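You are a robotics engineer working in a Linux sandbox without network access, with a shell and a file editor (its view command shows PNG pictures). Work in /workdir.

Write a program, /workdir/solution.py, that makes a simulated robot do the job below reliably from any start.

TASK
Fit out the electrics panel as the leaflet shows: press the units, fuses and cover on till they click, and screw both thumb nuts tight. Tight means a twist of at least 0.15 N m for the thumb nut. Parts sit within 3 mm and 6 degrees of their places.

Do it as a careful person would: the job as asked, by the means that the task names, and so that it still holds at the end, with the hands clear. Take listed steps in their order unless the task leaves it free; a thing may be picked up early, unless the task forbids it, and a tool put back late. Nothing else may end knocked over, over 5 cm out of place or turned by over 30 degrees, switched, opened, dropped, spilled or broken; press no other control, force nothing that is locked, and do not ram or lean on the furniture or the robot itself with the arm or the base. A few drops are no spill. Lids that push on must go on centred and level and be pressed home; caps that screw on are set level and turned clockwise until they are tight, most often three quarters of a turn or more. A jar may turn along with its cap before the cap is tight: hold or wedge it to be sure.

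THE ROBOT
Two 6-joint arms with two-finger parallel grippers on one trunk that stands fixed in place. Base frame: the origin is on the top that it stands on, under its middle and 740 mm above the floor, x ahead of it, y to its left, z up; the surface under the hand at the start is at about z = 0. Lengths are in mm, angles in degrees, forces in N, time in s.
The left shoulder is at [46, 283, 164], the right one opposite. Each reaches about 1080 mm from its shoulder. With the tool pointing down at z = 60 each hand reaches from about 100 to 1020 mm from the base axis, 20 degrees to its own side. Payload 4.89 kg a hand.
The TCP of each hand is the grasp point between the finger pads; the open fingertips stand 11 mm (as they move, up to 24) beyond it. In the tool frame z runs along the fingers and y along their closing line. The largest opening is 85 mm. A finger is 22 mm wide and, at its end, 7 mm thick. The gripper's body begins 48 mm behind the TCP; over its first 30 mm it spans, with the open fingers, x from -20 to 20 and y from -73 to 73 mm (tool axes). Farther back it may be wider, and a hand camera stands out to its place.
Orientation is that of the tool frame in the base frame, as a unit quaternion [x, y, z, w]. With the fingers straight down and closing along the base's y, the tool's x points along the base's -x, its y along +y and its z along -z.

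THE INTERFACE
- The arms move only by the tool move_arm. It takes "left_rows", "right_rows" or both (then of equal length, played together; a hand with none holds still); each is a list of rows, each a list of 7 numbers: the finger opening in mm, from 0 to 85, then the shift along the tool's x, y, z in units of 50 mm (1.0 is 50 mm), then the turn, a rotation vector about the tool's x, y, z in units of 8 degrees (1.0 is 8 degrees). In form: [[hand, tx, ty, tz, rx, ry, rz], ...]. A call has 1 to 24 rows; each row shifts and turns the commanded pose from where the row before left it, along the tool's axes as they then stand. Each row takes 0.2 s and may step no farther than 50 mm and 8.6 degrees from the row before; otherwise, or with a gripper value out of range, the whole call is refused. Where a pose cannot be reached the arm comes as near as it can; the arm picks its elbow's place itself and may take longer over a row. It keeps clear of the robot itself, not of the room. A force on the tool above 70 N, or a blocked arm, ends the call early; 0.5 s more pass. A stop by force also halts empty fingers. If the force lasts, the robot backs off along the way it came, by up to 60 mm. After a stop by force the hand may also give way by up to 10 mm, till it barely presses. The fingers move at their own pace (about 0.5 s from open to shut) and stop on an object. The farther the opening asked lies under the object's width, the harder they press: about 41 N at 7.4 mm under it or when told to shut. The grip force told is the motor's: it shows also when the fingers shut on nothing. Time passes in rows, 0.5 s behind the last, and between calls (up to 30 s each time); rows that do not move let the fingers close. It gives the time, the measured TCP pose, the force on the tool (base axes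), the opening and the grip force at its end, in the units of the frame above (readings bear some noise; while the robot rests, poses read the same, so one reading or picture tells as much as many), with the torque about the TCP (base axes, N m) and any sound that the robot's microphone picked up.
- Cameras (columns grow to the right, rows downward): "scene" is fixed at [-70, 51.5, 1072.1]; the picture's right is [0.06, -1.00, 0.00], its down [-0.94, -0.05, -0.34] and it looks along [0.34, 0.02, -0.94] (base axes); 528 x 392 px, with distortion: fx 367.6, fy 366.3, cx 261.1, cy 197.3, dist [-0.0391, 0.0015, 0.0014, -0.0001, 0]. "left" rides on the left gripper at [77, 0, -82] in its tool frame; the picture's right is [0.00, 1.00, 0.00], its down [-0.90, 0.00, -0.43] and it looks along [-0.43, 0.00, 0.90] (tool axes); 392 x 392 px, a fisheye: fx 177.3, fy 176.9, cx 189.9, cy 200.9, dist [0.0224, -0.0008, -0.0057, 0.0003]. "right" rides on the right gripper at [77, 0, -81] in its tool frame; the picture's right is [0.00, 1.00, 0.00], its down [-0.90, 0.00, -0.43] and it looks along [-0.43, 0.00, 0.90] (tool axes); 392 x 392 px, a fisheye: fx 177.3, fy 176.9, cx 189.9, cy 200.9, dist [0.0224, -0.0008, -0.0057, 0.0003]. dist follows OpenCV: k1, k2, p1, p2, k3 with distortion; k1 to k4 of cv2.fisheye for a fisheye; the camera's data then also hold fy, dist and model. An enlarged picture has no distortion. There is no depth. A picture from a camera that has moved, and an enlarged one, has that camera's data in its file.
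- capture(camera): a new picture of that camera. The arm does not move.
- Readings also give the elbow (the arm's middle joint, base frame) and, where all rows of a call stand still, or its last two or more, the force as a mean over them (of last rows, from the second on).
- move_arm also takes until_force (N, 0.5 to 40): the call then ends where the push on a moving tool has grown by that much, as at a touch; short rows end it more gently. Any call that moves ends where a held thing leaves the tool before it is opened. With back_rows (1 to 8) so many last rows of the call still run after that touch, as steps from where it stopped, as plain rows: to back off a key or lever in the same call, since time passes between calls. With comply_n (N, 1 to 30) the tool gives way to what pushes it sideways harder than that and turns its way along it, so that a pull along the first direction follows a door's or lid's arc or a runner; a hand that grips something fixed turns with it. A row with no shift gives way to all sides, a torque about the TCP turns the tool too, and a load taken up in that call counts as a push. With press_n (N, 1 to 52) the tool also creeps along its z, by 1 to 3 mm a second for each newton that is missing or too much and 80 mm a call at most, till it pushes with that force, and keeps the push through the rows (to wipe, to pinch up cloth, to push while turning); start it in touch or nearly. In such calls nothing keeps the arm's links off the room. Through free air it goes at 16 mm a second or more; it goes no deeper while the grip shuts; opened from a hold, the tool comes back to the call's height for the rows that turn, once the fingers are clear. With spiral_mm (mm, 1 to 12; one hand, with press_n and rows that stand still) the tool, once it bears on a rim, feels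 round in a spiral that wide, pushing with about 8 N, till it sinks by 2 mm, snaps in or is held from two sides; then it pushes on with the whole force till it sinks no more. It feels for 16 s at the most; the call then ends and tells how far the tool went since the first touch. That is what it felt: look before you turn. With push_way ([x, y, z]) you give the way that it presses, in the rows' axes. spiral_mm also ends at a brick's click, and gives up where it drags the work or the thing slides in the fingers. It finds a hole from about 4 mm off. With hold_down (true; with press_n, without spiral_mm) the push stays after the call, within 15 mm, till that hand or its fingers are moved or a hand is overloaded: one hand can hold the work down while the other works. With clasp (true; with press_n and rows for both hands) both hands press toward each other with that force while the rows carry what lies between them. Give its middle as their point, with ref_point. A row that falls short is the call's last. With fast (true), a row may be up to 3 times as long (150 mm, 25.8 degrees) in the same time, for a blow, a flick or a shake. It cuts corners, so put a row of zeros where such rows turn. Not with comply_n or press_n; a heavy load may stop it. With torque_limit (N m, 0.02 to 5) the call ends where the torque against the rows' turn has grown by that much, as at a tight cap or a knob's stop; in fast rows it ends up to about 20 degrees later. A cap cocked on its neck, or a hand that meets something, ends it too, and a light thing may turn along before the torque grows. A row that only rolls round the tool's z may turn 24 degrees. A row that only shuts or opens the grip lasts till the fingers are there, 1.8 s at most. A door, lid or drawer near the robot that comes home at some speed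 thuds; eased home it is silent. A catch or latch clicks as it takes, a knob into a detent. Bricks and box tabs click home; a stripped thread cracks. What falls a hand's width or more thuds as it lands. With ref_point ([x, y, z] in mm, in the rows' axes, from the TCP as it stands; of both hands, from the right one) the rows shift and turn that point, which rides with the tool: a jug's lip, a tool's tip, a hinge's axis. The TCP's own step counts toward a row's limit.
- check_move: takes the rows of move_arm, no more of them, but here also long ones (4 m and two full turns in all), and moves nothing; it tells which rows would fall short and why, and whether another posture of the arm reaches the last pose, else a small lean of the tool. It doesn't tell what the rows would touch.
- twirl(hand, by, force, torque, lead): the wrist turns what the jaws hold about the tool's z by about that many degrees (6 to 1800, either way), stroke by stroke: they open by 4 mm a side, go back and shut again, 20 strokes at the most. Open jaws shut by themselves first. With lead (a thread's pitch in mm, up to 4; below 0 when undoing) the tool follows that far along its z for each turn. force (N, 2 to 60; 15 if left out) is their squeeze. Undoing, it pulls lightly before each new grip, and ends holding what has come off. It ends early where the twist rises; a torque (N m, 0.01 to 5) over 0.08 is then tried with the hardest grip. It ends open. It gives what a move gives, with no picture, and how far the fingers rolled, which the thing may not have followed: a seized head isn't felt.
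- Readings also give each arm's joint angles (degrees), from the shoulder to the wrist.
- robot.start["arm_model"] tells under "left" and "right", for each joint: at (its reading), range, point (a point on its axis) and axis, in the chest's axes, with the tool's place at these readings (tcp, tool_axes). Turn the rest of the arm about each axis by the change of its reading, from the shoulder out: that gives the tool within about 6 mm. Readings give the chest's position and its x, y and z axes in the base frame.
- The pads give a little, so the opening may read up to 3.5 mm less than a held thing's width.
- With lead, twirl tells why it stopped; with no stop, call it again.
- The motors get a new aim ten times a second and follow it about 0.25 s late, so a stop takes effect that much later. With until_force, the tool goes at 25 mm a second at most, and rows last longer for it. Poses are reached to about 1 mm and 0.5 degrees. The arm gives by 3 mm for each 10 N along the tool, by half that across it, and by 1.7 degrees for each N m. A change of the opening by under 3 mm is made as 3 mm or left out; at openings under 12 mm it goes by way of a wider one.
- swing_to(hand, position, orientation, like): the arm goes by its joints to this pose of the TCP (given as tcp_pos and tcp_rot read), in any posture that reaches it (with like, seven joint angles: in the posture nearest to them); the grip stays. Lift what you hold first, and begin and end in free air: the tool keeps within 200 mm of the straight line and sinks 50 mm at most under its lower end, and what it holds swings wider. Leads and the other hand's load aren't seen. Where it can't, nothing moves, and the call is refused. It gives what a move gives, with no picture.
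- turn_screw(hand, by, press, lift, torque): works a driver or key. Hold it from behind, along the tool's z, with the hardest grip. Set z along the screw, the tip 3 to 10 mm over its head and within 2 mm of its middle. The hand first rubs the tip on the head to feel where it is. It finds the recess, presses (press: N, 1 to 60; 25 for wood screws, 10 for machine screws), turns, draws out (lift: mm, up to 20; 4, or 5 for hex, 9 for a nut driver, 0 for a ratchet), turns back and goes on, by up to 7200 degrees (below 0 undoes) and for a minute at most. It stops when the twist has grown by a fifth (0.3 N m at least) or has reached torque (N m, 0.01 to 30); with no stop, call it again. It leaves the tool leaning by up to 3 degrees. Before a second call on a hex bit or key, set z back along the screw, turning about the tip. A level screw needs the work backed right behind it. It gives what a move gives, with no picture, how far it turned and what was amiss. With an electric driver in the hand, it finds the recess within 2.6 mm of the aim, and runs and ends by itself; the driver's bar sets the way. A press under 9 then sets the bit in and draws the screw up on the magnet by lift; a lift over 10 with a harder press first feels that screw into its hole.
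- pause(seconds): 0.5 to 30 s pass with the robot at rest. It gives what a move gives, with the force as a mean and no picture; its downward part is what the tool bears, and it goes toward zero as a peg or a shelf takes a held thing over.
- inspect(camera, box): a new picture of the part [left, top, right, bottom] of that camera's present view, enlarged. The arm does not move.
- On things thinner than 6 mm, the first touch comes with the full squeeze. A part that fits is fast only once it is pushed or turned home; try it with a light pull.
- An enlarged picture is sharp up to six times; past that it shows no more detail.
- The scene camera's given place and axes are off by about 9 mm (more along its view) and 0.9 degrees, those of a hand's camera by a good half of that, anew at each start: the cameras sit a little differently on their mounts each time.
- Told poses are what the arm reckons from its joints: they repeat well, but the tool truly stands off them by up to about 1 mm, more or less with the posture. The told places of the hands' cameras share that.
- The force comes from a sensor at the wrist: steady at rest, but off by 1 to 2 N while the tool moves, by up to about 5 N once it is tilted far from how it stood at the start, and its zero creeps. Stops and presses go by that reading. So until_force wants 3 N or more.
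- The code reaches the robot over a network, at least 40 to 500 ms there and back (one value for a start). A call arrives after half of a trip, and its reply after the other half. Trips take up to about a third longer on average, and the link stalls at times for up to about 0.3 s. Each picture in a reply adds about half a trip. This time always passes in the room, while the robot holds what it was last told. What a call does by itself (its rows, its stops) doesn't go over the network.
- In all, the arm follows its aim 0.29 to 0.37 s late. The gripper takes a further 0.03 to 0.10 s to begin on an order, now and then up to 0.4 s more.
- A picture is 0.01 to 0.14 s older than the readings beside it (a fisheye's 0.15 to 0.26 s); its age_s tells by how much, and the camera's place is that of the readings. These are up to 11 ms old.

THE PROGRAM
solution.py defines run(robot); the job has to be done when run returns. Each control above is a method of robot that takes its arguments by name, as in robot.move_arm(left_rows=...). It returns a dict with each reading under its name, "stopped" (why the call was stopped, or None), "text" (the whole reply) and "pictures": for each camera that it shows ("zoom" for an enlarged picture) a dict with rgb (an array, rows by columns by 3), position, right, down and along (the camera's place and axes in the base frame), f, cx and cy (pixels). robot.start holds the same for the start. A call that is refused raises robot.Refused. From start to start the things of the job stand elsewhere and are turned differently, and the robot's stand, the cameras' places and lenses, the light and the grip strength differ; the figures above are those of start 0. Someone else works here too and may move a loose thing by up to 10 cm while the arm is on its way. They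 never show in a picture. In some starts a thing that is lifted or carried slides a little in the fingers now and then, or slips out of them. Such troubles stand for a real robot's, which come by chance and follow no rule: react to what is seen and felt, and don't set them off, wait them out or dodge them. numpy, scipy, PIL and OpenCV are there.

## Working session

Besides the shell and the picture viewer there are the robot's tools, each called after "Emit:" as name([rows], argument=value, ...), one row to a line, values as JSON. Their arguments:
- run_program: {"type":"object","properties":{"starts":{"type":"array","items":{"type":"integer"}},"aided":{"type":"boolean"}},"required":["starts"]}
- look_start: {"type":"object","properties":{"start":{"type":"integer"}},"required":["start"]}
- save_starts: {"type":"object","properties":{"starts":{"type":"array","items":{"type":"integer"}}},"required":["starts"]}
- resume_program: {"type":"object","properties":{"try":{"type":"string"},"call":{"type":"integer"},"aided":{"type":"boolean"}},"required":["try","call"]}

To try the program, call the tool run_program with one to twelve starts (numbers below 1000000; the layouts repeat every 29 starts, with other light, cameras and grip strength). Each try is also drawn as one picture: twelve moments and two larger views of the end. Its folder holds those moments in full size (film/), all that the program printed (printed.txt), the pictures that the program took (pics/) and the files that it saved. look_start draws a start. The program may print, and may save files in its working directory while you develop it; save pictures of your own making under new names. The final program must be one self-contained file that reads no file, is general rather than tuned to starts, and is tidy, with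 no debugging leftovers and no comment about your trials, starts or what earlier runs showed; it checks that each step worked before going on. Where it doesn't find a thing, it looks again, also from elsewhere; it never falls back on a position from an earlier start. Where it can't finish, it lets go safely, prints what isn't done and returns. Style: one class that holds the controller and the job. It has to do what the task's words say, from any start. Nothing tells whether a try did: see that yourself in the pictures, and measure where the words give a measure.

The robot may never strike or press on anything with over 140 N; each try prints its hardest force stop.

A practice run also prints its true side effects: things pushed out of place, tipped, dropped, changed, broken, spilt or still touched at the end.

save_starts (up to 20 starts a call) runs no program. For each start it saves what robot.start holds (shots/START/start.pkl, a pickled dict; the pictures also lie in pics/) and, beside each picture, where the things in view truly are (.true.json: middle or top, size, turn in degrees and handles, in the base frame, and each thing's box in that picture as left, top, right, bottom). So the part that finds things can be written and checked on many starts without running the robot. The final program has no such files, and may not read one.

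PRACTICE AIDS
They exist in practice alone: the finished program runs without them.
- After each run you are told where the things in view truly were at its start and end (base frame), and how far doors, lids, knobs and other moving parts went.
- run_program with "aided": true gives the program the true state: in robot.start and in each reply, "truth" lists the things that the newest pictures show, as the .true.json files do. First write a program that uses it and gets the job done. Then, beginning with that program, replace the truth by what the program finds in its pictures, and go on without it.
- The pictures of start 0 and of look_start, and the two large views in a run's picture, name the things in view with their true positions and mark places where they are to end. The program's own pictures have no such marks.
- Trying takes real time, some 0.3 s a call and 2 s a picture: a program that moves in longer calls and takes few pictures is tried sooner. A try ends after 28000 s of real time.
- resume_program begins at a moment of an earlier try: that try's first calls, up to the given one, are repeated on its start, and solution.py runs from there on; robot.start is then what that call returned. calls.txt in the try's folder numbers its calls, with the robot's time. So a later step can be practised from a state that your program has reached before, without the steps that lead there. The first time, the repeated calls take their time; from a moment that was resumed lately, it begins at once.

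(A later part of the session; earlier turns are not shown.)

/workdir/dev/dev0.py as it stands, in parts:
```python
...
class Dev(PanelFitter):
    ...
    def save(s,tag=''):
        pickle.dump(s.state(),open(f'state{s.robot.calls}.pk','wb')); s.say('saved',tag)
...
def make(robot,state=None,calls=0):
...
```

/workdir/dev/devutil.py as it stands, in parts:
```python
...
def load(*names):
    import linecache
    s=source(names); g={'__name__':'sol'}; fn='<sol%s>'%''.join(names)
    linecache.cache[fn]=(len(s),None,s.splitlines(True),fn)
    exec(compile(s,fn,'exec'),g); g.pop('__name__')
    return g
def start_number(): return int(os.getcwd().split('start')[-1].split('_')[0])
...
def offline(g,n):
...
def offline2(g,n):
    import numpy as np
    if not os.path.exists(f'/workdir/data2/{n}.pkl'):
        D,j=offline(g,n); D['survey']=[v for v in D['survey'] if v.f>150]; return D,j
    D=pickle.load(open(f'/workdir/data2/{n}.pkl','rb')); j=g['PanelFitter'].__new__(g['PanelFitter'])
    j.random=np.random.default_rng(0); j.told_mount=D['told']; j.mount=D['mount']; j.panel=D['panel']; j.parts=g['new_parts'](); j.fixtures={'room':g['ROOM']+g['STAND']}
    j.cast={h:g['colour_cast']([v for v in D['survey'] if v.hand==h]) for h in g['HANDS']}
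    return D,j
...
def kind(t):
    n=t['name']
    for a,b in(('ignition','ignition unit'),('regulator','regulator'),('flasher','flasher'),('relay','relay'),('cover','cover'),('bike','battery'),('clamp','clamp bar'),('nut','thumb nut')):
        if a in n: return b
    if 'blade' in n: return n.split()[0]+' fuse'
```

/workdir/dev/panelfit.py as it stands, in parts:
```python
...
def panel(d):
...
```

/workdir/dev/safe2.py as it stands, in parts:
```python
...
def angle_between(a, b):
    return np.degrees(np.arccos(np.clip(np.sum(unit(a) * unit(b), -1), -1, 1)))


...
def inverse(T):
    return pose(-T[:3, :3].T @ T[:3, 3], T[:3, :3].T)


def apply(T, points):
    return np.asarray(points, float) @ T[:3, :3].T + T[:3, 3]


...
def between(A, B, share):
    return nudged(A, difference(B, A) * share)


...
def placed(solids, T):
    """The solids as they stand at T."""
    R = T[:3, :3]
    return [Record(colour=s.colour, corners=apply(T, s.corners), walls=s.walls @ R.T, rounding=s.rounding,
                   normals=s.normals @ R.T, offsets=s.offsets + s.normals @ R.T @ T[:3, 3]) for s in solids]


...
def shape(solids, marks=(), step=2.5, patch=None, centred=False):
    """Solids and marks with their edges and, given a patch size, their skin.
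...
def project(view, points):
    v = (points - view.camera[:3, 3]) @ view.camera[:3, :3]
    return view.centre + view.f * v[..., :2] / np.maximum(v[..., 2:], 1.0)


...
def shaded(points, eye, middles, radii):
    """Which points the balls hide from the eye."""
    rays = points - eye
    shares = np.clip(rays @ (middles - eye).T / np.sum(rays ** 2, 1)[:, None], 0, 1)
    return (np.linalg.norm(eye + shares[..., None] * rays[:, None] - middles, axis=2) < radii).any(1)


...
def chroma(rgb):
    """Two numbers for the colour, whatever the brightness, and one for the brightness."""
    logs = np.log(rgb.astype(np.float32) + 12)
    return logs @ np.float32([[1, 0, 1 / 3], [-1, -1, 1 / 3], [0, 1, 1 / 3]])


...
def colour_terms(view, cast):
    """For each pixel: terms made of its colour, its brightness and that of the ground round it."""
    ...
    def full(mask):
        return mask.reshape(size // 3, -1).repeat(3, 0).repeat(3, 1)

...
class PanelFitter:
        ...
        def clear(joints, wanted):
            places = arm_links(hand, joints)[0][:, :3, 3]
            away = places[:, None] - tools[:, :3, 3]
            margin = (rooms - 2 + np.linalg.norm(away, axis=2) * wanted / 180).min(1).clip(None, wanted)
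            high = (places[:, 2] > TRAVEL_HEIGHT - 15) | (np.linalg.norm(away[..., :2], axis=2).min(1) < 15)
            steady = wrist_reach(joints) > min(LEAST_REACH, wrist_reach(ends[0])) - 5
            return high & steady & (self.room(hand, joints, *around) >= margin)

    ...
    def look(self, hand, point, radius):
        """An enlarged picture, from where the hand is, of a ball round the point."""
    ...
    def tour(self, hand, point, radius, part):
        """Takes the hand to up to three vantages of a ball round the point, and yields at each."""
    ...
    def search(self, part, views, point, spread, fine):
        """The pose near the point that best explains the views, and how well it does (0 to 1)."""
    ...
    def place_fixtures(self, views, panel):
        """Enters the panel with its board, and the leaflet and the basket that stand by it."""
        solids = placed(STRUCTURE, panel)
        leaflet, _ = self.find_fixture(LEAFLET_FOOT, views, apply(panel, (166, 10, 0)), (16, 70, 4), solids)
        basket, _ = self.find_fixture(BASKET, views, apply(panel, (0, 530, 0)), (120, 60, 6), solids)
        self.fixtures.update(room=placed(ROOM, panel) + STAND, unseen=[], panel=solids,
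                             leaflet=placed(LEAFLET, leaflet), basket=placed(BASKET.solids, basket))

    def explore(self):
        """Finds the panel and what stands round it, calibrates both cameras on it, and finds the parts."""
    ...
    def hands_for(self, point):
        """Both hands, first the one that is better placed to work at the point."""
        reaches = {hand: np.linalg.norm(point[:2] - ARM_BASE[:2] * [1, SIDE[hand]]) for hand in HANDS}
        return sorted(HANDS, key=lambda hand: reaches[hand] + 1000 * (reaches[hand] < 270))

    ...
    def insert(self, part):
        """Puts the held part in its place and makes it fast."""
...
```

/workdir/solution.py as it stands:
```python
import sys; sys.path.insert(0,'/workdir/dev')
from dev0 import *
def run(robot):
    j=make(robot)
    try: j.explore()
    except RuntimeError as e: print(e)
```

```bash
cd /workdir/dev; cat t_light.py; python t_light.py | head -30; df -h /workdir /tmp | tail -2; du -sh /workdir/runs /workdir/data /workdir/data2 /workdir/shots; sed -n 1,200p dev0.py | cut -c1-260 | head -70
```

```text
import pickle,glob,numpy as np,cv2
R=[]
for d in glob.glob('/workdir/shots/*'):
    n=int(d.split('/')[-1]); r=[n]
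    for c in('scene','left','right'):
        im=cv2.imread(f'{d}/pics/000_{c}.png')[:,:,::-1].astype(float)
        if c!='scene': im=im[:240,60:330]
        m=im.reshape(-1,3).mean(0); r+=[m.mean(),(im.max(2)>250).mean()*100,np.log(m[0]/m[2])*100,np.log(m[1]**2/m[0]/m[2])*50]
    R.append(r)
R=np.array(R); np.set_printoptions(precision=0,suppress=True,linewidth=200)
print(R[R[:,0]==101]); print(np.percentile(R[:,1:],[0,10,50,90,100],axis=0))
for name,v in dict(scene=R[:,1],sat=R[:,2],handsat=R[:,6]+R[:,10],L=R[:,5],Rr=R[:,9],warm=R[:,7]+R[:,11],green=R[:,8]+R[:,12]).items():
    o=np.argsort(v); print(name,'low',R[o[:6],0].astype(int),'high',R[o[::-1][:10],0].astype(int))
[[101. 124.  12.  14.   6. 104.   1.  22.   2. 127.   1.  26.   9.]]
[[ 73.   0.  -7.  -0.  54.   0.   4.  -3.  48.   0.  -4.   1.]
 [ 89.   0.  -2.   2.  65.   0.  10.   1.  95.   0.   5.   4.]
 [106.   1.   7.   4.  81.   0.  19.   3. 110.   1.  17.   6.]
 [126.   6.  15.   6.  98.   1.  31.   5. 130.   8.  26.   8.]
 [140.  14.  27.   8. 122.  13.  37.  10. 154.  25.  40.  13.]]
scene low [259 218  27 282 295 242] high [244 222  10 208 273 224  21 211 238 216]
sat low [298 207 223 270 237 282] high [ 28 101 211 222 208 294 271 238 201 279]
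handsat low [219 274 277 233  13 205] high [294 241 276 248 267   0 201 270  14 275]
L low [  5 227 221 204 231 234] high [241  17   0 201 246  10 287 226 280  22]
Rr low [293 274 284  25  28 218] high [276 248 294 267 229 214 213 210 244 270]
warm low [268 281 298 224 241 280] high [ 11 255 262 296  23  25 285  10   6 213]
green low [289 244 215 279  12 241] high [282 290 229 231 249 264 284   6 277 207]
/dev/vda        252G   13G   70G  15% /
/dev/vda        252G   13G   70G  15% /
9.6G	/workdir/runs
441M	/workdir/data
292M	/workdir/data2
289M	/workdir/shots
import os,sys,re,traceback
sys.path.insert(0,'/workdir/dev')
from devutil import *
G=load(); G.pop("run"); globals().update(G)
np.set_printoptions(suppress=True,precision=1,linewidth=200)
class Dev(PanelFitter):
    quiet=False; shots=0
    def say(s,*a): print(f"[{s.robot.calls} {s.reading['clock']:.0f}s]",*a,flush=True,file=open('log.txt','a'))
    def true(s,part,T):
        L=s.robot.truth; L=L['things'] if isinstance(L,dict) else L or []
        L=[t for t in L if kind(t)==part.name]
        if not L: return ''
        t=min(L,key=lambda t:np.linalg.norm(T[:3,3]-t['centre']))
        return f"err {T[:3,3]-t['centre']} tilt {angle_between(T[:3,2],Z):.1f}/{t['tilt']}"+(str([(round(t['centre'][1]),t['centre'][2],t.get('yaw')) for t in L]) if part.name=="thumb nut" and part.entered else "")
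    def snap(s,tag,items,view):
        s.shots+=1; cv2.imwrite(f'v{s.shots:03d}_{tag}.jpg',draw(G,items,view)[:,:,::-1])
    def note(s,tag,part,view,T,borne):
        was=view.tool@part.in_hand if part.hand==view.hand else part.pose; d=difference(T,was); R=view.tool[:3,:3]
        s.say(tag,part.name,view.hand,f'b{borne:.2f}',d[:3]@R,d[3:]@R,s.true(part,T),f'v{s.shots+1}'); s.snap(tag,[(part.shape,T)],view)
    def note_panel(s,view,seat,T,borne):
        d=difference(T@seat,s.panel[view.hand]@seat); s.say('panel',f'b{borne:.2f}',d[:3],d[3:],f'v{s.shots+1}'); s.snap('panel',[(PANEL,T)],view)
    def note_plug(s,part,views,T,fits):
        s.shots+=1; s.say('plug',difference(T,part.in_hand),' '.join(f'{turn_of(inverse(part.in_hand)@F)[2]:.0f}:{b:.2f}' for F,b in sorted(fits,key=lambda f:-f[1])[:7]),f'v{s.shots}')
        cv2.imwrite(f'v{s.shots:03d}_plug.jpg',np.hstack([cv2.resize(draw(G,[(part.shape,T)],v),(700,700)) for v in views])[:,:,::-1]); pickle.dump((views,part.in_hand),open('plug.pk','wb'))
    def tell(s,hand,T,tag=''):
        r=s.reading; s.say(tag,'off',difference(s.tool(hand),T),'F',s.force(hand),'M',r[hand+'_ft_torque'],'op',s.opening(hand),[l.split('; the commanded')[0].split('hand): ')[-1] for l in r['text'].split('\n') if not re.match(r'(left|right|chest)[_ ]|clock|.*
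    def state(s):
        if not getattr(s,'first_file',None) and s.first_views:
            s.first_file=os.path.abspath('first.pk'); pickle.dump([Record(**{**vars(v),'tones':{}}) for v in s.first_views],open(s.first_file,'wb'))
        return dict(first_file=getattr(s,'first_file',None),mount=s.mount,told_mount=s.told_mount,lens=s.lens,cast=s.cast,panel=s.panel,fixtures=s.fixtures,aim=s.aim,jaws=s.jaws,reading={k:v for k,v in s.reading.items() if k not in('pictures','truth')},
            parts=[{k:v for k,v in vars(p).items() if k not in('shape','holds')} for p in s.parts])
    def save(s,tag=''):
        pickle.dump(s.state(),open(f'state{s.robot.calls}.pk','wb')); s.say('saved',tag)
    def trouble(s):
        e=sys.exc_info()[1]; s.say('TROUBLE',repr(e)[:200],'|',' '.join(f.name for f in traceback.extract_tb(e.__traceback__)[1:]),s.reading.get('heard') or '')
        if not isinstance(e,RuntimeError): s.say(traceback.format_exc()[-600:])
        s.troubles=getattr(s,'troubles',0)+1
        if s.troubles>s.patience: raise SystemExit('too many troubles')
    patience=10
    drop_rate=0; dice=None; panel_only=False
    def call(s,control,**a):
        hand=next((h for h in HANDS if h+'_rows' in a),None); part=hand and s.held[hand]
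        ks=[]
        if s.drop_rate and part and len(a)==1 and len(a[hand+'_rows'])>3 and not getattr(part,'dropped',0) and s.is_held(part):
            T=s.aim[hand]
            for k,r in enumerate(a[hand+'_rows'][:-2]):
                T=T@pose(np.array(r[1:4])*50,turn(np.array(r[4:])*8))
                if not s.panel_only or s.on_panel(T[:3,3],0): ks.append(k)
            if ks and s.panel_only: part.dropped=1
        if ks and s.dice.random()<s.drop_rate:
            rows=a[hand+'_rows']; k=ks[s.dice.integers(len(ks))]; part.dropped=1
            rows=rows[:k+1]+[[min(85,rows[0][0]+25)]+r[1:] for r in rows[k+1:k+3]]+[[min(85,rows[0][0]+25)]+[0]*6]*2+[[rows[0][0]]+[0]*6]
            r=PanelFitter.call(s,control,**{hand+'_rows':rows[-24:] if len(rows)<25 else rows[:19]+rows[-5:]}); r['stopped']='DROP injected'
            s.say('STOP DROP',part.name,s.tool(hand)[:3,3].round()); return r
        r=PanelFitter.call(s,control,**a)
        if r['stopped'] and 'as was asked' not in r['stopped'] and 'it sank' not in r['stopped'] and control!='twirl' or 'leant' in r['text'] or r.get('heard') and 'snap' not in r['heard']: s.say('STOP',r['stopped'],re.findall('.*leant.*',r['text']),r.get('hea
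        return r
    def in_reach(s,hand,T):
        step = inverse(s.aim[hand]) @ T
        t=s.robot.check_move(**{hand + "_rows": [np.r_[s.jaws[hand], step[:3, 3] / 50, turn_of(step) / 8].tolist()]})["text"]
        if "fall short" in t: s.say('GUARD',t[:260].replace('\n',' '),T[:3,3],T[:3,2],T[:3,0])
        return "fall short" not in t
    def note_spot(s,part,q):
        if part.pose is None: s.say('spot',part.name,'NONE'); return
        L=[t for t in s.robot.ever.values() if kind(t)==part.name]; e=min([np.linalg.norm(part.pose[:3,3]-t['centre']) for t in L],default=-1)
        if e>8 or q<0.45 or part.misses or part.picks: s.say('spot',part.name,round(q,2),part.pose[:3,3],f'err {e:.0f}')
    def note_exam(s,part,views,T,q):
        if T is None: s.say('exam',part.name,'NONE'); return
        s.say('exam',part.name,views[0].hand,f'q{q:.2f}',T[:3,3].round(),s.true(part,T),f'v{s.shots+1}'); s.shots+=1
        cv2.imwrite(f'v{s.shots:03d}_exam.jpg',np.hstack([draw(G,[(part.shape,T)],v) for v in views])[:,:,::-1])
```

```bash
cd /workdir/dev; mkdir -p ../data3; sed -n 70,100p dev0.py | cut -c1-300; cat > stub_gather.py <<'EOF'
import sys; sys.path.insert(0,'/workdir/dev')
from dev0 import *
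def run(robot):
    j=make(robot); j.keep=lambda views:0; j.note_spot=lambda *a:0
    try: j.explore()
    except RuntimeError as e: print(e); return
    truth=list(j.robot.ever.values()); close=[]
    for t in sorted([t for t in truth if kind(t)],key=lambda t:t['centre'][1]):
        part=[p for p in j.parts if p.name==kind(t)][0]; point=np.array(t['centre'])
        try:
            hand=j.hands_for(point)[0]
            close.append((t,[j.look(hand,point,1.15*part.radius+16) for _ in j.tour(hand,point,part.radius,part)]))
        except RuntimeError as e: print(e)
    for v in j.first_views+[v for t,V in close for v in V]: v.tones.clear()
    pickle.dump(dict(survey=j.first_views[:16],cal=j.first_views[16:],close=close,truth=truth,told=j.told_mount,mount=j.mount,panel=j.panel),open(f'/workdir/data3/{start_number()}.pkl','wb'))
EOF
cp stub_gather.py ../solution.py
```

```text
        cv2.imwrite(f'v{s.shots:03d}_exam.jpg',np.hstack([draw(G,[(part.shape,T)],v) for v in views])[:,:,::-1])
    def compare(s,part,earlier):
        V=PanelFitter.compare(s,part,earlier); s.shots+=1
        pickle.dump((s.state(),[Record(**{**vars(v),'tones':{}}) for v in V],[next(i for i,f in enumerate(s.first_views) if f is b) for b in earlier],[p is part for p in s.parts].index(True),list(s.robot.ever.values())),open(f'cmp{s.shots:03d}.pk','wb')); s.say('compared',len(V),f'cmp{s.shots}')
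        return V
    def keep(s,views):
        if s.robot.ever and not os.path.exists(f'/workdir/data2/{start_number()}.pkl'):
            pickle.dump(dict(survey=[Record(**{**vars(v),'tones':{}}) for v in views],truth=list(s.robot.ever.values()),told=s.told_mount,mount=s.mount,panel=s.panel),open(f'/workdir/data2/{start_number()}.pkl','wb'))
def make(robot,state=None,calls=0):
    r=Spy(robot); r.calls=calls
    if state is None: return Dev(r)
    S=pickle.load(open(state,'rb')); j=Dev.__new__(Dev); j.robot=r; j.reading=robot.start; j.random=np.random.default_rng(0); j.parts=new_parts(); j.held={h:None for h in HANDS}; j.surveyed=True; j.clicked=False
    for p,d in zip(j.parts,S.pop('parts')):
        vars(p).update({k:v for k,v in d.items() if k in('pose','hand','in_hand','fitted','hold','examined','last_at','misses','picks','passes','snags','worked_from','tight','entered')})
        if p.hand: j.held[p.hand]=p
    vars(j).update(S); j.first_views=pickle.load(open(S['first_file'],'rb')) if S.get('first_file') else []
    for v in j.first_views: v.fresh=None
    for p in j.parts: j.limit_bites(p)
    if robot.start: j.reading=robot.start
    return j
def off(run,call):
    return make(Record(start=None,Refused=Exception),sorted(glob.glob(f'/workdir/runs/{run}*/state{call}.pk'),key=len)[0],call)

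def go_on(j,which=range(13)):
    all(j.fit(j.parts[i]) for i in which if not j.parts[i].fitted)
class Replay:
    """serves the recorded pictures of a run, by call number"""
    Refused=Exception
    def __init__(s,run):
        s.dir=glob.glob(f'/workdir/runs/{run}')[0]; s.n=int(s.dir.split('start')[-1]); s.start=pickle.load(open(f'/workdir/shots/{s.n}/start.pkl','rb'))
    def view(s,j,k,hand,opening=85):
```

Emit:
run_program(starts=[101,294,241,276,248,267,201,270], aided=true)

```text
start 101: the program ran to its end; ended at 309 s after 157 calls; force stops 0; side effects: none; picture: runs/061_start101/film.png
truly, at the start (base frame, mm): bike battery middle [441.0, 276.0, 58.0], turned 84.0 degrees; battery clamp bar middle [348.0, 217.0, 26.0], turned -90.0 degrees; thumb nut middle [217.0, 69.0, 19.0], turned 28.0 degrees; thumb nut middle [204.0, 335.0, 10.0], turned 19.0 degrees; red blade fuse middle [142.0, 293.0, 3.0], turned -151.0 degrees; blue blade fuse middle [158.0, 368.0, 3.0], turned 75.0 degrees; yellow blade fuse middle [221.0, -131.0, 15.0], turned 39.0 degrees; green blade fuse middle [131.0, 49.0, 3.0], turned 118.0 degrees; fuse cover middle [128.0, -201.0, 13.0], turned -54.0 degrees; ignition unit middle [481.0, -312.0, 24.0], turned 166.0 degrees; finned regulator middle [357.0, -435.0, 18.0], turned 170.0 degrees; starter relay middle [368.0, -302.0, 26.0], turned 7.0 degrees; flasher can middle [374.0, -368.0, 27.0], turned -103.0 degrees; electrics leaflet middle [633.0, 13.0, 133.0], turned -90.0 degrees; electrics panel middle [363.0, -45.0, 76.0], turned -90.0 degrees; electrics board middle [343.0, -45.0, 11.0], turned -90.0 degrees
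truly, at the end (base frame, mm): bike battery middle [441.0, 276.0, 58.0], turned 84.0 degrees; battery clamp bar middle [348.0, 217.0, 26.0], turned -90.0 degrees; thumb nut middle [217.0, 69.0, 19.0], turned 28.0 degrees; thumb nut middle [204.0, 335.0, 10.0], turned 19.0 degrees; red blade fuse middle [142.0, 293.0, 3.0], turned -151.0 degrees; blue blade fuse middle [158.0, 368.0, 3.0], turned 75.0 degrees; yellow blade fuse middle [221.0, -131.0, 15.0], turned 39.0 degrees; green blade fuse middle [131.0, 49.0, 3.0], turned 118.0 degrees; fuse cover middle [128.0, -201.0, 13.0], turned -54.0 degrees; ignition unit middle [481.0, -312.0, 24.0], turned 166.0 degrees; finned regulator middle [357.0, -435.0, 18.0], turned 170.0 degrees; starter relay middle [368.0, -302.0, 26.0], turned 7.0 degrees; flasher can middle [374.0, -368.0, 27.0], turned -103.0 degrees; orange washing basket middle [328.0, 485.0, 43.0], turned -90.0 degrees; blue work shirt middle [351.0, 493.0, 48.0], its own corners (two of the hem, then the upper outer ends) [[342.0, 587.0, 8.0], [370.0, 483.0, 6.0], [220.0, 573.0, 16.0], [410.0, 563.0, 5.0]], the middle of its top edge [318.0, 382.0, 8.0], 12% lying open; electrics board middle [343.0, -45.0, 11.0], turned -90.0 degrees

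start 294: the program ran to its end; ended at 375 s after 170 calls; force stops 0; side effects: none; picture: runs/061_start294/film.png
truly, at the start (base frame, mm): bike battery middle [441.0, 261.0, 58.0], turned 146.0 degrees; battery clamp bar middle [348.0, 217.0, 26.0], turned -90.0 degrees; thumb nut middle [205.0, 125.0, 19.0], turned -116.0 degrees; thumb nut middle [128.0, 186.0, 7.0], turned -15.0 degrees; red blade fuse middle [243.0, 59.0, 15.0], turned -40.0 degrees; blue blade fuse middle [217.0, -33.0, 15.0], turned 9.0 degrees; yellow blade fuse middle [310.0, 353.0, 3.0], turned -126.0 degrees; green blade fuse middle [131.0, 221.0, 3.0], turned -107.0 degrees; fuse cover middle [233.0, -310.0, 25.0], turned -90.0 degrees; ignition unit middle [485.0, -291.0, 24.0], turned 172.0 degrees; finned regulator middle [517.0, -389.0, 20.0], turned -11.0 degrees; starter relay middle [348.0, -307.0, 26.0], turned 71.0 degrees; flasher can middle [377.0, -451.0, 22.0], turned -76.0 degrees; electrics leaflet middle [626.0, -37.0, 133.0], turned -92.0 degrees; electrics panel middle [363.0, -45.0, 76.0], turned -90.0 degrees; electrics board middle [343.0, -45.0, 11.0], turned -90.0 degrees
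truly, at the end (base frame, mm): bike battery middle [441.0, 261.0, 58.0], turned 146.0 degrees; battery clamp bar middle [348.0, 217.0, 26.0], turned -90.0 degrees; thumb nut middle [205.0, 125.0, 19.0], turned -116.0 degrees; thumb nut middle [128.0, 186.0, 7.0], turned -15.0 degrees; red blade fuse middle [243.0, 59.0, 15.0], turned -40.0 degrees; blue blade fuse middle [217.0, -33.0, 15.0], turned 9.0 degrees; yellow blade fuse middle [310.0, 353.0, 3.0], turned -126.0 degrees; green blade fuse middle [131.0, 221.0, 3.0], turned -107.0 degrees; fuse cover middle [233.0, -310.0, 25.0], turned -90.0 degrees; ignition unit middle [485.0, -291.0, 24.0], turned 172.0 degrees; finned regulator middle [517.0, -389.0, 20.0], turned -11.0 degrees; starter relay middle [348.0, -307.0, 26.0], turned 71.0 degrees; flasher can middle [377.0, -451.0, 22.0], turned -76.0 degrees; orange washing basket middle [351.0, 482.0, 43.0], turned -90.0 degrees; blue work shirt middle [374.0, 490.0, 48.0], its own corners (two of the hem, then the upper outer ends) [[365.0, 585.0, 8.0], [393.0, 480.0, 6.0], [243.0, 569.0, 16.0], [434.0, 560.0, 5.0]], the middle of its top edge [341.0, 379.0, 8.0], 12% lying open; electrics panel middle [363.0, -45.0, 76.0], turned -90.0 degrees

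start 241: the program ran to its end; ended at 342 s after 162 calls; force stops 0; side effects: none; picture: runs/061_start241/film.png
truly, at the start (base frame, mm): bike battery middle [429.0, 243.0, 58.0], turned -176.0 degrees; battery clamp bar middle [298.0, 217.0, 26.0], turned -90.0 degrees; thumb nut middle [185.0, 31.0, 19.0], turned 13.0 degrees; thumb nut middle [180.0, 320.0, 19.0], turned 81.0 degrees; red blade fuse middle [126.0, 200.0, 3.0], turned 7.0 degrees; blue blade fuse middle [209.0, 232.0, 15.0], turned 14.0 degrees; yellow blade fuse middle [82.0, 9.0, 3.0], turned -173.0 degrees; green blade fuse middle [149.0, 35.0, 15.0], turned -10.0 degrees; fuse cover middle [230.0, -227.0, 25.0], turned -8.0 degrees; ignition unit middle [437.0, -245.0, 24.0], turned 2.0 degrees; finned regulator middle [461.0, -342.0, 21.0], turned -135.0 degrees; starter relay middle [338.0, -292.0, 26.0], turned -29.0 degrees; flasher can middle [331.0, -385.0, 27.0], turned -67.0 degrees; electrics leaflet middle [576.0, -14.0, 133.0], turned -92.0 degrees; electrics panel middle [313.0, -45.0, 76.0], turned -90.0 degrees; electrics board middle [293.0, -45.0, 11.0], turned -90.0 degrees
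truly, at the end (base frame, mm): bike battery middle [429.0, 243.0, 58.0], turned -176.0 degrees; battery clamp bar middle [298.0, 217.0, 26.0], turned -90.0 degrees; thumb nut middle [185.0, 31.0, 19.0], turned 13.0 degrees; thumb nut middle [180.0, 320.0, 19.0], turned 81.0 degrees; red blade fuse middle [126.0, 200.0, 3.0], turned 7.0 degrees; blue blade fuse middle [209.0, 232.0, 15.0], turned 14.0 degrees; yellow blade fuse middle [82.0, 9.0, 3.0], turned -173.0 degrees; green blade fuse middle [149.0, 35.0, 15.0], turned -10.0 degrees; fuse cover middle [230.0, -227.0, 25.0], turned -8.0 degrees; ignition unit middle [437.0, -245.0, 24.0], turned 2.0 degrees; finned regulator middle [461.0, -342.0, 21.0], turned -135.0 degrees; starter relay middle [338.0, -292.0, 26.0], turned -29.0 degrees; flasher can middle [331.0, -385.0, 27.0], turned -67.0 degrees; blue work shirt middle [375.0, 494.0, 48.0], its own corners (two of the hem, then the upper outer ends) [[364.0, 588.0, 8.0], [395.0, 484.0, 6.0], [242.0, 570.0, 16.0], [433.0, 566.0, 5.0]], the middle of its top edge [345.0, 382.0, 8.0], 12% lying open; orange washing basket middle [353.0, 486.0, 43.0], turned -88.0 degrees; electrics panel middle [313.0, -45.0, 76.0], turned -90.0 degrees

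start 276: the program ran to its end; ended at 320 s after 163 calls; force stops 0; side effects: none; picture: runs/061_start276/film.png
truly, at the start (base frame, mm): bike battery middle [452.0, 281.0, 58.0], turned 129.0 degrees; battery clamp bar middle [348.0, 217.0, 26.0], turned -90.0 degrees; thumb nut middle [157.0, 262.0, 7.0], turned -100.0 degrees; thumb nut middle [211.0, -89.0, 19.0], turned 108.0 degrees; red blade fuse middle [155.0, 210.0, 3.0], turned 72.0 degrees; blue blade fuse middle [211.0, 67.0, 15.0], turned -59.0 degrees; yellow blade fuse middle [183.0, 142.0, 9.0], turned -172.0 degrees; green blade fuse middle [134.0, -68.0, 3.0], turned -116.0 degrees; fuse cover middle [233.0, -310.0, 25.0], turned -90.0 degrees; ignition unit middle [394.0, -245.0, 24.0], turned -73.0 degrees; finned regulator middle [425.0, -408.0, 25.0], turned 84.0 degrees; starter relay middle [479.0, -313.0, 26.0], turned -122.0 degrees; flasher can middle [406.0, -344.0, 27.0], turned 6.0 degrees; electrics leaflet middle [632.0, -41.0, 133.0], turned -91.0 degrees; electrics panel middle [363.0, -45.0, 76.0], turned -90.0 degrees
truly, at the end (base frame, mm): bike battery middle [452.0, 281.0, 58.0], turned 129.0 degrees; battery clamp bar middle [348.0, 217.0, 26.0], turned -90.0 degrees; thumb nut middle [157.0, 262.0, 7.0], turned -100.0 degrees; thumb nut middle [211.0, -89.0, 19.0], turned 108.0 degrees; red blade fuse middle [155.0, 210.0, 3.0], turned 72.0 degrees; blue blade fuse middle [211.0, 67.0, 15.0], turned -59.0 degrees; yellow blade fuse middle [183.0, 142.0, 9.0], turned -172.0 degrees; green blade fuse middle [134.0, -68.0, 3.0], turned -116.0 degrees; fuse cover middle [233.0, -310.0, 25.0], turned -90.0 degrees; ignition unit middle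 [394.0, -245.0, 24.0], turned -73.0 degrees; finned regulator middle [425.0, -408.0, 25.0], turned 84.0 degrees; starter relay middle [479.0, -313.0, 26.0], turned -122.0 degrees; flasher can middle [406.0, -344.0, 27.0], turned 6.0 degrees; blue work shirt middle [342.0, 498.0, 48.0], its own corners (two of the hem, then the upper outer ends) [[337.0, 592.0, 8.0], [361.0, 487.0, 6.0], [214.0, 581.0, 16.0], [404.0, 565.0, 5.0]], the middle of its top edge [306.0, 387.0, 8.0], 12% lying open; orange washing basket middle [319.0, 490.0, 43.0], turned -92.0 degrees; electrics panel middle [363.0, -45.0, 76.0], turned -90.0 degrees

start 248: the program ran to its end; ended at 322 s after 166 calls; force stops 0; side effects: none; picture: runs/061_start248/film.png
truly, at the start (base frame, mm): bike battery middle [520.0, 326.0, 23.0], turned 96.0 degrees; battery clamp bar middle [298.0, 267.0, 26.0], turned -90.0 degrees; thumb nut middle [101.0, 87.0, 7.0], turned 46.0 degrees; thumb nut middle [118.0, 139.0, 7.0], turned 85.0 degrees; red blade fuse middle [195.0, -65.0, 15.0], turned -9.0 degrees; blue blade fuse middle [222.0, 369.0, 15.0], turned -118.0 degrees; yellow blade fuse middle [212.0, 271.0, 15.0], turned -5.0 degrees; green blade fuse middle [152.0, 33.0, 15.0], turned 33.0 degrees; fuse cover middle [79.0, -155.0, 13.0], turned 169.0 degrees; ignition unit middle [435.0, -217.0, 24.0], turned 127.0 degrees; finned regulator middle [465.0, -284.0, 18.0], turned -83.0 degrees; starter relay middle [339.0, -208.0, 26.0], turned 173.0 degrees; flasher can middle [307.0, -352.0, 27.0], turned 64.0 degrees; electrics leaflet middle [578.0, -22.0, 133.0], turned -91.0 degrees; blue work shirt middle [323.0, 531.0, 46.0], its own corners (two of the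 hem, then the upper outer ends) [[309.0, 626.0, 8.0], [344.0, 523.0, 6.0], [186.0, 600.0, 16.0], [380.0, 607.0, 5.0]], the middle of its top edge [297.0, 417.0, 8.0], 12% lying open; orange washing basket middle [305.0, 523.0, 43.0], turned -85.0 degrees
truly, at the end (base frame, mm): bike battery middle [518.0, 360.0, 23.0], turned 92.0 degrees; battery clamp bar middle [298.0, 267.0, 26.0], turned -90.0 degrees; thumb nut middle [101.0, 87.0, 7.0], turned 46.0 degrees; thumb nut middle [118.0, 139.0, 7.0], turned 85.0 degrees; red blade fuse middle [195.0, -65.0, 15.0], turned -9.0 degrees; blue blade fuse middle [222.0, 369.0, 15.0], turned -118.0 degrees; yellow blade fuse middle [212.0, 271.0, 15.0], turned -5.0 degrees; green blade fuse middle [152.0, 33.0, 15.0], turned 33.0 degrees; fuse cover middle [79.0, -155.0, 13.0], turned 169.0 degrees; ignition unit middle [435.0, -217.0, 24.0], turned 127.0 degrees; finned regulator middle [465.0, -284.0, 18.0], turned -83.0 degrees; starter relay middle [339.0, -208.0, 26.0], turned 173.0 degrees; flasher can middle [307.0, -352.0, 27.0], turned 64.0 degrees; blue work shirt middle [323.0, 531.0, 46.0], its own corners (two of the hem, then the upper outer ends) [[309.0, 626.0, 8.0], [344.0, 523.0, 6.0], [186.0, 600.0, 16.0], [380.0, 607.0, 5.0]], the middle of its top edge [297.0, 417.0, 8.0], 12% lying open; orange washing basket middle [305.0, 523.0, 43.0], turned -85.0 degrees; electrics leaflet middle [558.0, 95.0, 133.0], turned -88.0 degrees

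start 267: the program ran to its end; ended at 324 s after 160 calls; force stops 0; side effects: none; picture: runs/061_start267/film.png
truly, at the start (base frame, mm): bike battery middle [486.0, 226.0, 58.0], turned 159.0 degrees; battery clamp bar middle [348.0, 217.0, 26.0], turned -90.0 degrees; thumb nut middle [167.0, 213.0, 7.0], turned 24.0 degrees; thumb nut middle [152.0, 6.0, 7.0], turned -135.0 degrees; red blade fuse middle [159.0, -67.0, 3.0], turned -15.0 degrees; blue blade fuse middle [217.0, 42.0, 15.0], turned -36.0 degrees; yellow blade fuse middle [240.0, 90.0, 15.0], turned 130.0 degrees; green blade fuse middle [141.0, 335.0, 3.0], turned 89.0 degrees; fuse cover middle [233.0, -310.0, 25.0], turned -90.0 degrees; ignition unit middle [480.0, -265.0, 24.0], turned 96.0 degrees; finned regulator middle [409.0, -368.0, 34.0], turned 170.0 degrees; starter relay middle [375.0, -237.0, 26.0], turned 49.0 degrees; flasher can middle [611.0, -334.0, 15.0], turned 18.0 degrees; electrics leaflet middle [618.0, -45.0, 133.0], turned -90.0 degrees; electrics panel middle [363.0, -45.0, 76.0], turned -90.0 degrees; electrics board middle [343.0, -45.0, 11.0], turned -90.0 degrees
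truly, at the end (base frame, mm): bike battery middle [486.0, 226.0, 58.0], turned 159.0 degrees; battery clamp bar middle [348.0, 217.0, 26.0], turned -90.0 degrees; thumb nut middle [167.0, 213.0, 7.0], turned 24.0 degrees; thumb nut middle [152.0, 6.0, 7.0], turned -135.0 degrees; red blade fuse middle [159.0, -67.0, 3.0], turned -15.0 degrees; blue blade fuse middle [217.0, 42.0, 15.0], turned -36.0 degrees; yellow blade fuse middle [240.0, 90.0, 15.0], turned 130.0 degrees; green blade fuse middle [141.0, 335.0, 3.0], turned 89.0 degrees; fuse cover middle [233.0, -310.0, 25.0], turned -90.0 degrees; ignition unit middle [480.0, -265.0, 24.0], turned 96.0 degrees; finned regulator middle [409.0, -368.0, 34.0], turned 170.0 degrees; starter relay middle [375.0, -237.0, 26.0], turned 49.0 degrees; flasher can middle [611.0, -334.0, 15.0], turned 18.0 degrees; orange washing basket middle [316.0, 489.0, 43.0], turned -88.0 degrees; blue work shirt middle [339.0, 498.0, 48.0], its own corners (two of the hem, then the upper outer ends) [[326.0, 592.0, 8.0], [358.0, 488.0, 6.0], [205.0, 573.0, 16.0], [396.0, 570.0, 5.0]], the middle of its top edge [310.0, 386.0, 8.0], 12% lying open; electrics board middle [343.0, -45.0, 11.0], turned -90.0 degrees

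start 201: the program ran to its end; ended at 288 s after 159 calls; force stops 0; side effects: none; picture: runs/061_start201/film.png
truly, at the start (base frame, mm): bike battery middle [490.0, 267.0, 58.0], turned 48.0 degrees; battery clamp bar middle [348.0, 217.0, 26.0], turned -90.0 degrees; thumb nut middle [192.0, 80.0, 19.0], turned -116.0 degrees; thumb nut middle [137.0, 269.0, 7.0], turned -167.0 degrees; red blade fuse middle [178.0, -1.0, 3.0], turned 65.0 degrees; blue blade fuse middle [109.0, -15.0, 3.0], turned 164.0 degrees; yellow blade fuse middle [176.0, 118.0, 3.0], turned -91.0 degrees; green blade fuse middle [225.0, 316.0, 15.0], turned 94.0 degrees; fuse cover middle [154.0, -206.0, 19.0], turned -115.0 degrees; ignition unit middle [513.0, -316.0, 20.0], turned 90.0 degrees; finned regulator middle [438.0, -365.0, 35.0], turned -90.0 degrees; starter relay middle [343.0, -229.0, 26.0], turned -26.0 degrees; flasher can middle [337.0, -546.0, 15.0], turned -108.0 degrees; electrics leaflet middle [624.0, -49.0, 133.0], turned -91.0 degrees; electrics panel middle [363.0, -45.0, 76.0], turned -90.0 degrees; blue work shirt middle [491.0, 477.0, 48.0], its own corners (two of the hem, then the upper outer ends) [[489.0, 572.0, 8.0], [509.0, 465.0, 6.0], [366.0, 566.0, 16.0], [555.0, 542.0, 5.0]], the middle of its top edge [450.0, 369.0, 8.0], 12% lying open
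truly, at the end (base frame, mm): bike battery middle [490.0, 267.0, 58.0], turned 48.0 degrees; battery clamp bar middle [348.0, 217.0, 26.0], turned -90.0 degrees; thumb nut middle [192.0, 80.0, 19.0], turned -116.0 degrees; thumb nut middle [137.0, 269.0, 7.0], turned -167.0 degrees; red blade fuse middle [178.0, -1.0, 3.0], turned 65.0 degrees; blue blade fuse middle [109.0, -15.0, 3.0], turned 164.0 degrees; yellow blade fuse middle [176.0, 118.0, 3.0], turned -91.0 degrees; green blade fuse middle [225.0, 316.0, 15.0], turned 94.0 degrees; fuse cover middle [154.0, -206.0, 19.0], turned -115.0 degrees; ignition unit middle [513.0, -316.0, 20.0], turned 90.0 degrees; finned regulator middle [438.0, -365.0, 35.0], turned -90.0 degrees; starter relay middle [343.0, -229.0, 26.0], turned -26.0 degrees; flasher can middle [337.0, -546.0, 15.0], turned -108.0 degrees; orange washing basket middle [468.0, 471.0, 43.0], turned -94.0 degrees; blue work shirt middle [491.0, 477.0, 48.0], its own corners (two of the hem, then the upper outer ends) [[489.0, 572.0, 8.0], [509.0, 465.0, 6.0], [366.0, 566.0, 16.0], [555.0, 542.0, 5.0]], the middle of its top edge [450.0, 369.0, 8.0], 12% lying open

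start 270: the program ran to its end; ended at 355 s after 164 calls; force stops 0; side effects: none; picture: runs/061_start270/film.png
truly, at the start (base frame, mm): bike battery middle [429.0, 243.0, 58.0], turned -176.0 degrees; battery clamp bar middle [298.0, 217.0, 26.0], turned -90.0 degrees; thumb nut middle [185.0, 31.0, 19.0], turned 13.0 degrees; thumb nut middle [180.0, 320.0, 19.0], turned 81.0 degrees; red blade fuse middle [126.0, 200.0, 3.0], turned 7.0 degrees; blue blade fuse middle [209.0, 232.0, 15.0], turned 14.0 degrees; green blade fuse middle [149.0, 35.0, 15.0], turned -10.0 degrees; fuse cover middle [230.0, -227.0, 25.0], turned -8.0 degrees; ignition unit middle [437.0, -245.0, 24.0], turned 2.0 degrees; finned regulator middle [461.0, -342.0, 21.0], turned -135.0 degrees; starter relay middle [338.0, -292.0, 26.0], turned -29.0 degrees; flasher can middle [331.0, -385.0, 27.0], turned -67.0 degrees; electrics leaflet middle [576.0, -14.0, 133.0], turned -92.0 degrees; blue work shirt middle [375.0, 494.0, 48.0], its own corners (two of the hem, then the upper outer ends) [[364.0, 588.0, 8.0], [395.0, 484.0, 6.0], [242.0, 570.0, 16.0], [433.0, 566.0, 5.0]], the middle of its top edge [345.0, 382.0, 8.0], 12% lying open; orange washing basket middle [353.0, 486.0, 43.0], turned -88.0 degrees
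truly, at the end (base frame, mm): bike battery middle [429.0, 243.0, 58.0], turned -176.0 degrees; battery clamp bar middle [298.0, 217.0, 26.0], turned -90.0 degrees; thumb nut middle [185.0, 31.0, 19.0], turned 13.0 degrees; thumb nut middle [180.0, 320.0, 19.0], turned 81.0 degrees; red blade fuse middle [126.0, 200.0, 3.0], turned 7.0 degrees; blue blade fuse middle [209.0, 232.0, 15.0], turned 14.0 degrees; yellow blade fuse middle [82.0, 9.0, 3.0], turned -173.0 degrees; green blade fuse middle [149.0, 35.0, 15.0], turned -10.0 degrees; fuse cover middle [230.0, -227.0, 25.0], turned -8.0 degrees; ignition unit middle [437.0, -245.0, 24.0], turned 2.0 degrees; finned regulator middle [461.0, -342.0, 21.0], turned -135.0 degrees; starter relay middle [338.0, -292.0, 26.0], turned -29.0 degrees; electrics panel middle [313.0, -45.0, 76.0], turned -90.0 degrees; electrics board middle [293.0, -45.0, 11.0], turned -90.0 degrees; orange washing basket middle [353.0, 486.0, 43.0], turned -88.0 degrees; blue work shirt middle [375.0, 494.0, 48.0], its own corners (two of the hem, then the upper outer ends) [[364.0, 588.0, 8.0], [395.0, 484.0, 6.0], [242.0, 570.0, 16.0], [433.0, 566.0, 5.0]], the middle of its top edge [345.0, 382.0, 8.0], 12% lying open
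```

```bash
cd /workdir/dev; ls ../data3; cat >> devutil.py <<'EOF'
def offline3(g,n):
    import numpy as np
    if not os.path.exists(f'/workdir/data3/{n}.pkl'):
        if os.path.exists(f'/workdir/data/{n}.pkl'):
            D,j=offline(g,n); D['survey']=[v for v in D['survey'] if v.f>150]; D['cal']=[v for h in D['cal'] for p in D['cal'][h] for v in p]
        else: D,j=offline2(g,n); D['cal']=[]; D['close']=[]
    else:
        D=pickle.load(open(f'/workdir/data3/{n}.pkl','rb')); j=g['PanelFitter'].__new__(g['PanelFitter'])
        j.random=np.random.default_rng(0); j.told_mount=D['told']; j.mount=D['mount']; j.panel=D['panel']; j.parts=g['new_parts'](); j.fixtures={'room':g['ROOM']+g['STAND']}
        j.cast={h:g['colour_cast']([v for v in D['survey'] if v.hand==h]) for h in g['HANDS']}
    D['all']=D['survey']+D['cal']+[v for t,V in D['close'] for v in V]
    for v in D['all']: v.fresh=None; v.tones={}
    j.note_spot=lambda *a:0
    return D,j
def all_starts(): return sorted({int(os.path.basename(f)[:-4]) for d in('data','data2','data3') for f in glob.glob(f'/workdir/{d}/*.pkl')})
EOF
mkdir -p ../lab; cat > t_label3.py <<'EOF'
# labelled pictures from fitted poses
from devutil import *
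G=load(); globals().update(G)
def cast_rays(v,uv,solids):
    eye=v.camera[:3,3]; rays=np.c_[(uv-v.centre)/v.f,np.ones(len(uv))]@v.camera[:3,:3].T; best=np.full(len(uv),np.inf); who=np.full(len(uv),-1)
    for i,s in enumerate(solids):
        c=s.corners.reshape(-1,3); sel=np.arange(len(uv))
        if apply(inverse(v.camera),c)[:,2].min()>20:
            p=project(v,c); sel=np.flatnonzero(np.all((uv>=p.min(0))&(uv<=p.max(0)),1))
            if not len(sel): continue
        rate=rays[sel]@s.normals.T; rate=np.where(np.abs(rate)<1e-9,1e-9,rate); c=(s.offsets-eye@s.normals.T)/rate
        a=np.where(rate<0,c,0).max(1); b=np.where(rate>0,c,1e9).min(1); hit=(a<b)&(a<best[sel]); best[sel[hit]]=a[hit]; who[sel[hit]]=i
    return who,eye+rays*np.minimum(best,1e4)[:,None]
for n in all_starts()[int(sys.argv[1])::2]:
    if os.path.exists(f'/workdir/lab/{n}.pk'): continue
    D,j=offline3(G,n); j.place_fixtures(D['survey'],between(j.panel['left'],j.panel['right'],.5)); items=[]; bad=[]; miss=[]
    close={tuple(t['centre']):V for t,V in D['close']}
    for t in D['truth']:
        if kind(t):
            p=[p for p in j.parts if p.name==kind(t)][0]; c=np.array(t['centre']); V=close.get(tuple(t['centre'])) or D['survey']; best=None
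            for k in range(3):
                T,q=j.search(p,V,c,3,True)
                if T is not None and np.linalg.norm(T[:3,3]-c)<2.8 and (abs(angle_between(T[:3,2],Z)-t['tilt'])<8 or kind(t) in('thumb nut','cover','clamp bar')) and q>0: best=T; break
            if best is not None: items.append((kind(t),best))
            else:
                miss.append(kind(t)); r=np.linalg.norm(t['size'])+10; bad.append(box('x',(r,r),(0,c[2]+r/2),c[:2]))
        if 'leaflet' in t['name']: bad.append(box('x',(230,460),(0,270),t['centre'][:2]))
        if 'basket' in t['name']: bad.append(box('x',(350,290),(0,150),t['centre'][:2]))
    out=[]
    for kv,v in enumerate(D['all']):
        P=j.panel[v.hand]; S=[]; own=[]
        for k,T in items:
            ss=placed(SHAPES[k].solids,T); S+=ss; own+=[(k,T)]*len(ss)
        np_=len(S); pan=placed(PANEL.solids+PLATE.solids,P); S+=pan; n2=len(S)
        b=placed(BOARD,P); b[0].colour='x'; S+=b+bad+[box('mat',(760,1230),(-5,0),(380,P[1,3]+85))]
        for s in v.screens+STAND: S.append(Record(**{**vars(s),'colour':'x'}))
        g=np.stack(np.meshgrid(*[np.arange(1,392,3)]*2),-1); who,pt=cast_rays(v,g.reshape(-1,2).astype(float),S)
        col=np.array([COLOURS.index(s.colour) if s.colour in COLOURS else -1 for s in S]+[-1])[who]
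        for i in range(np_):
            if own[i][0]=='ignition unit': col[(who==i)&(apply(inverse(own[i][1]),pt)[:,2]>24.5)]=-1
        q=apply(inverse(P),pt); col[(who==n2-1)&(q[:,0]<-66)]=-1
        col[shaded(pt,v.camera[:3,3],v.arms[0],v.arms[1]+10)]=-1
        names=np.array([list(SHAPES).index(k) for k,T in own]+[20]*(n2-np_)+[21]*(len(S)-n2+1))
        out.append(dict(rgb=v.rgb,cast=j.cast[v.hand],label=col.reshape(g.shape[:2]).astype(np.int8),src=names[who].reshape(g.shape[:2]).astype(np.int8),kind=0 if kv<len(D['survey']) else 1 if kv<len(D['survey'])+len(D['cal']) else 2,scale=v.f/v.camera[2,3]))
    pickle.dump(dict(views=out,items=items),open(f'/workdir/lab/{n}.pk','wb')); print(n,len(out),miss,flush=True)
EOF
(python t_label3.py 0 > o1.txt 2>&1 & python t_label3.py 1 > o2.txt 2>&1; wait); cat o1.txt o2.txt | cut -c1-120 | tail -50
```

```text
101.pkl
201.pkl
241.pkl
248.pkl
267.pkl
270.pkl
276.pkl
294.pkl
<sol>:565: RuntimeWarning: invalid value encountered in divide
  shares = np.clip(rays @ (middles - eye).T / np.sum(rays ** 2, 1)[:, None], 0, 1)
0 63 []
2 63 []
4 63 []
6 48 []
8 16 []
10 63 []
12 63 []
14 63 []
16 63 []
18 16 ['thumb nut', 'yellow fuse']
20 16 []
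22 16 []
49 16 []
52 16 ['thumb nut']
55 16 []
57 16 ['yellow fuse']
201 71 []
211 16 []
238 16 []
248 71 []
270 71 []
276 71 []
1 63 []
<sol>:565: RuntimeWarning: invalid value encountered in divide
  shares = np.clip(rays @ (middles - eye).T / np.sum(rays ** 2, 1)[:, None], 0, 1)
3 60 ['thumb nut']
5 63 []
7 63 []
9 63 []
11 16 []
13 16 ['blue fuse']
15 16 []
17 16 []
19 16 ['battery']
21 63 []
25 16 []
51 16 []
53 16 []
56 16 []
101 71 []
208 16 []
222 16 ['battery']
241 71 []
267 71 []
271 16 []
294 71 []
```

```bash
cd /workdir/dev; ls ../lab | wc -l; grep -n "COLOURS = " src/*.py; cat > t_feat.py <<'EOF'
# features of labelled pixels, with made-up light
from devutil import *
G=load('a','e'); globals().update(G)
rs=np.random.default_rng(int(sys.argv[1]))
def allfeat(rgb,cast):
    v=Record(rgb=rgb,tones={}); off=np.float32([*cast,4.7])
    soft=cv2.GaussianBlur(rgb,(0,0),0.8); c=chroma(soft)-off
    old=colour_terms(v,cast)
    small=cv2.resize(rgb,None,fx=.25,fy=.25,interpolation=cv2.INTER_AREA)
    med=lambda k:chroma(cv2.resize(cv2.medianBlur(small,k),rgb.shape[1::-1]))-off
    b3=cv2.GaussianBlur(c,(0,0),3)
    rough=np.sqrt(cv2.GaussianBlur((c[...,2]-b3[...,2])**2,(0,0),3))
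    return np.dstack([c,old[...,4],old[...,5],(soft/255.)**8,med(15),med(31),b3,rough,old[...,3]-old[...,5]]).astype(np.float32)
NAMES='u v b s d R G B m15u m15v m15b m31u m31v m31b b3u b3v b3b rough lit'.split()
def field(k):
    return cv2.resize(rs.normal(size=(k,k)).astype(np.float32),(392,392),interpolation=cv2.INTER_CUBIC)
def relight(rgb,cast):
    lin=(rgb/np.float32(255))**2.2; mode=rs.random(); level=np.median(lin.mean(2))
    tint=np.exp(rs.normal(0,.09,3)).astype(np.float32)
    if mode<.7:
        sun=1/(1+np.exp(-(field(rs.integers(2,5))+rs.normal(.7,.7))*rs.uniform(1,8)))
        top=np.clip(.75/level,1.2,9); g=np.exp(rs.uniform(.25,1)*np.log(top))
        sheen=rs.uniform(0,1)**2*.35*level*g*(1+.3*field(3)).clip(0)
        warm=np.exp(rs.normal(0,.06,3)+[.04,0,-.04]).astype(np.float32)
        lin=lin*(1+(g*warm-1)*sun[...,None])+(sheen*sun)[...,None]*warm
    else: lin=lin*np.exp(rs.uniform(-1,.2))
    out=(255*(lin*tint).clip(0,1)**(1/2.2)+rs.normal(0,1,lin.shape)).clip(0,255).astype(np.uint8)
    t=np.log(tint)/2.2*.88
    return out,cast+np.array([t[0]-t[1],t[2]-t[1]])+rs.normal(0,.02,2)
rows=[]; k3=np.ones((3,3),np.uint8); k2=np.array([[0,1,0],[1,1,1],[0,1,0]],np.uint8)
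for f in sorted(glob.glob('/workdir/lab/*.pk'))[int(sys.argv[1])::2]:
    n=int(os.path.basename(f)[:-3])
    for V in pickle.load(open(f,'rb'))['views']:
        L=V['label'].astype(np.float32); src=V['src']; part=src<20
        k=k3 if V['kind']==2 else k2
        ok=(cv2.erode(L,k)==cv2.dilate(L,k))&(L>=0)
        near=cv2.dilate(np.uint8(part),np.ones((11,11),np.uint8))>0
        area=np.bincount(src[ok],minlength=22)[src]+1.
        p=np.where(part,np.minimum(1,(120 if V['kind']==2 else 60)/area),np.where(src==20,.012,np.where(near,.03,.012)))
        for aug in (0,1):
            sel=ok&(rs.random(ok.shape)<p)
            rgb,cast=relight(V['rgb'],V['cast']) if aug else (V['rgb'],V['cast'])
            F=allfeat(rgb,cast)[1::3,1::3][sel]; m=len(F)
            rows.append(np.c_[F,L[sel],src[sel],np.full(m,n),np.full(m,aug),np.full(m,V['kind'])].astype(np.float32))
R=np.vstack(rows); np.save(f'/workdir/lab/F{sys.argv[1]}.npy',R); print(R.shape,np.bincount(R[:,-5].astype(int)))
EOF
(python t_feat.py 0 > o1.txt 2>&1 & python t_feat.py 1 > o2.txt 2>&1; wait); cat o1.txt o2.txt
```

```text
44
src/a_geom.py:99:COLOURS = ("dark", "light", "blue", "red", "orange", "yellow", "green", "mat", "wood")
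(413558, 24) [ 94134  69452  41107   7286  12310   6927   7133  69177 106032]
(656757, 24) [143902 103802  57255  14371  16146  13987  14900 113465 178929]
```

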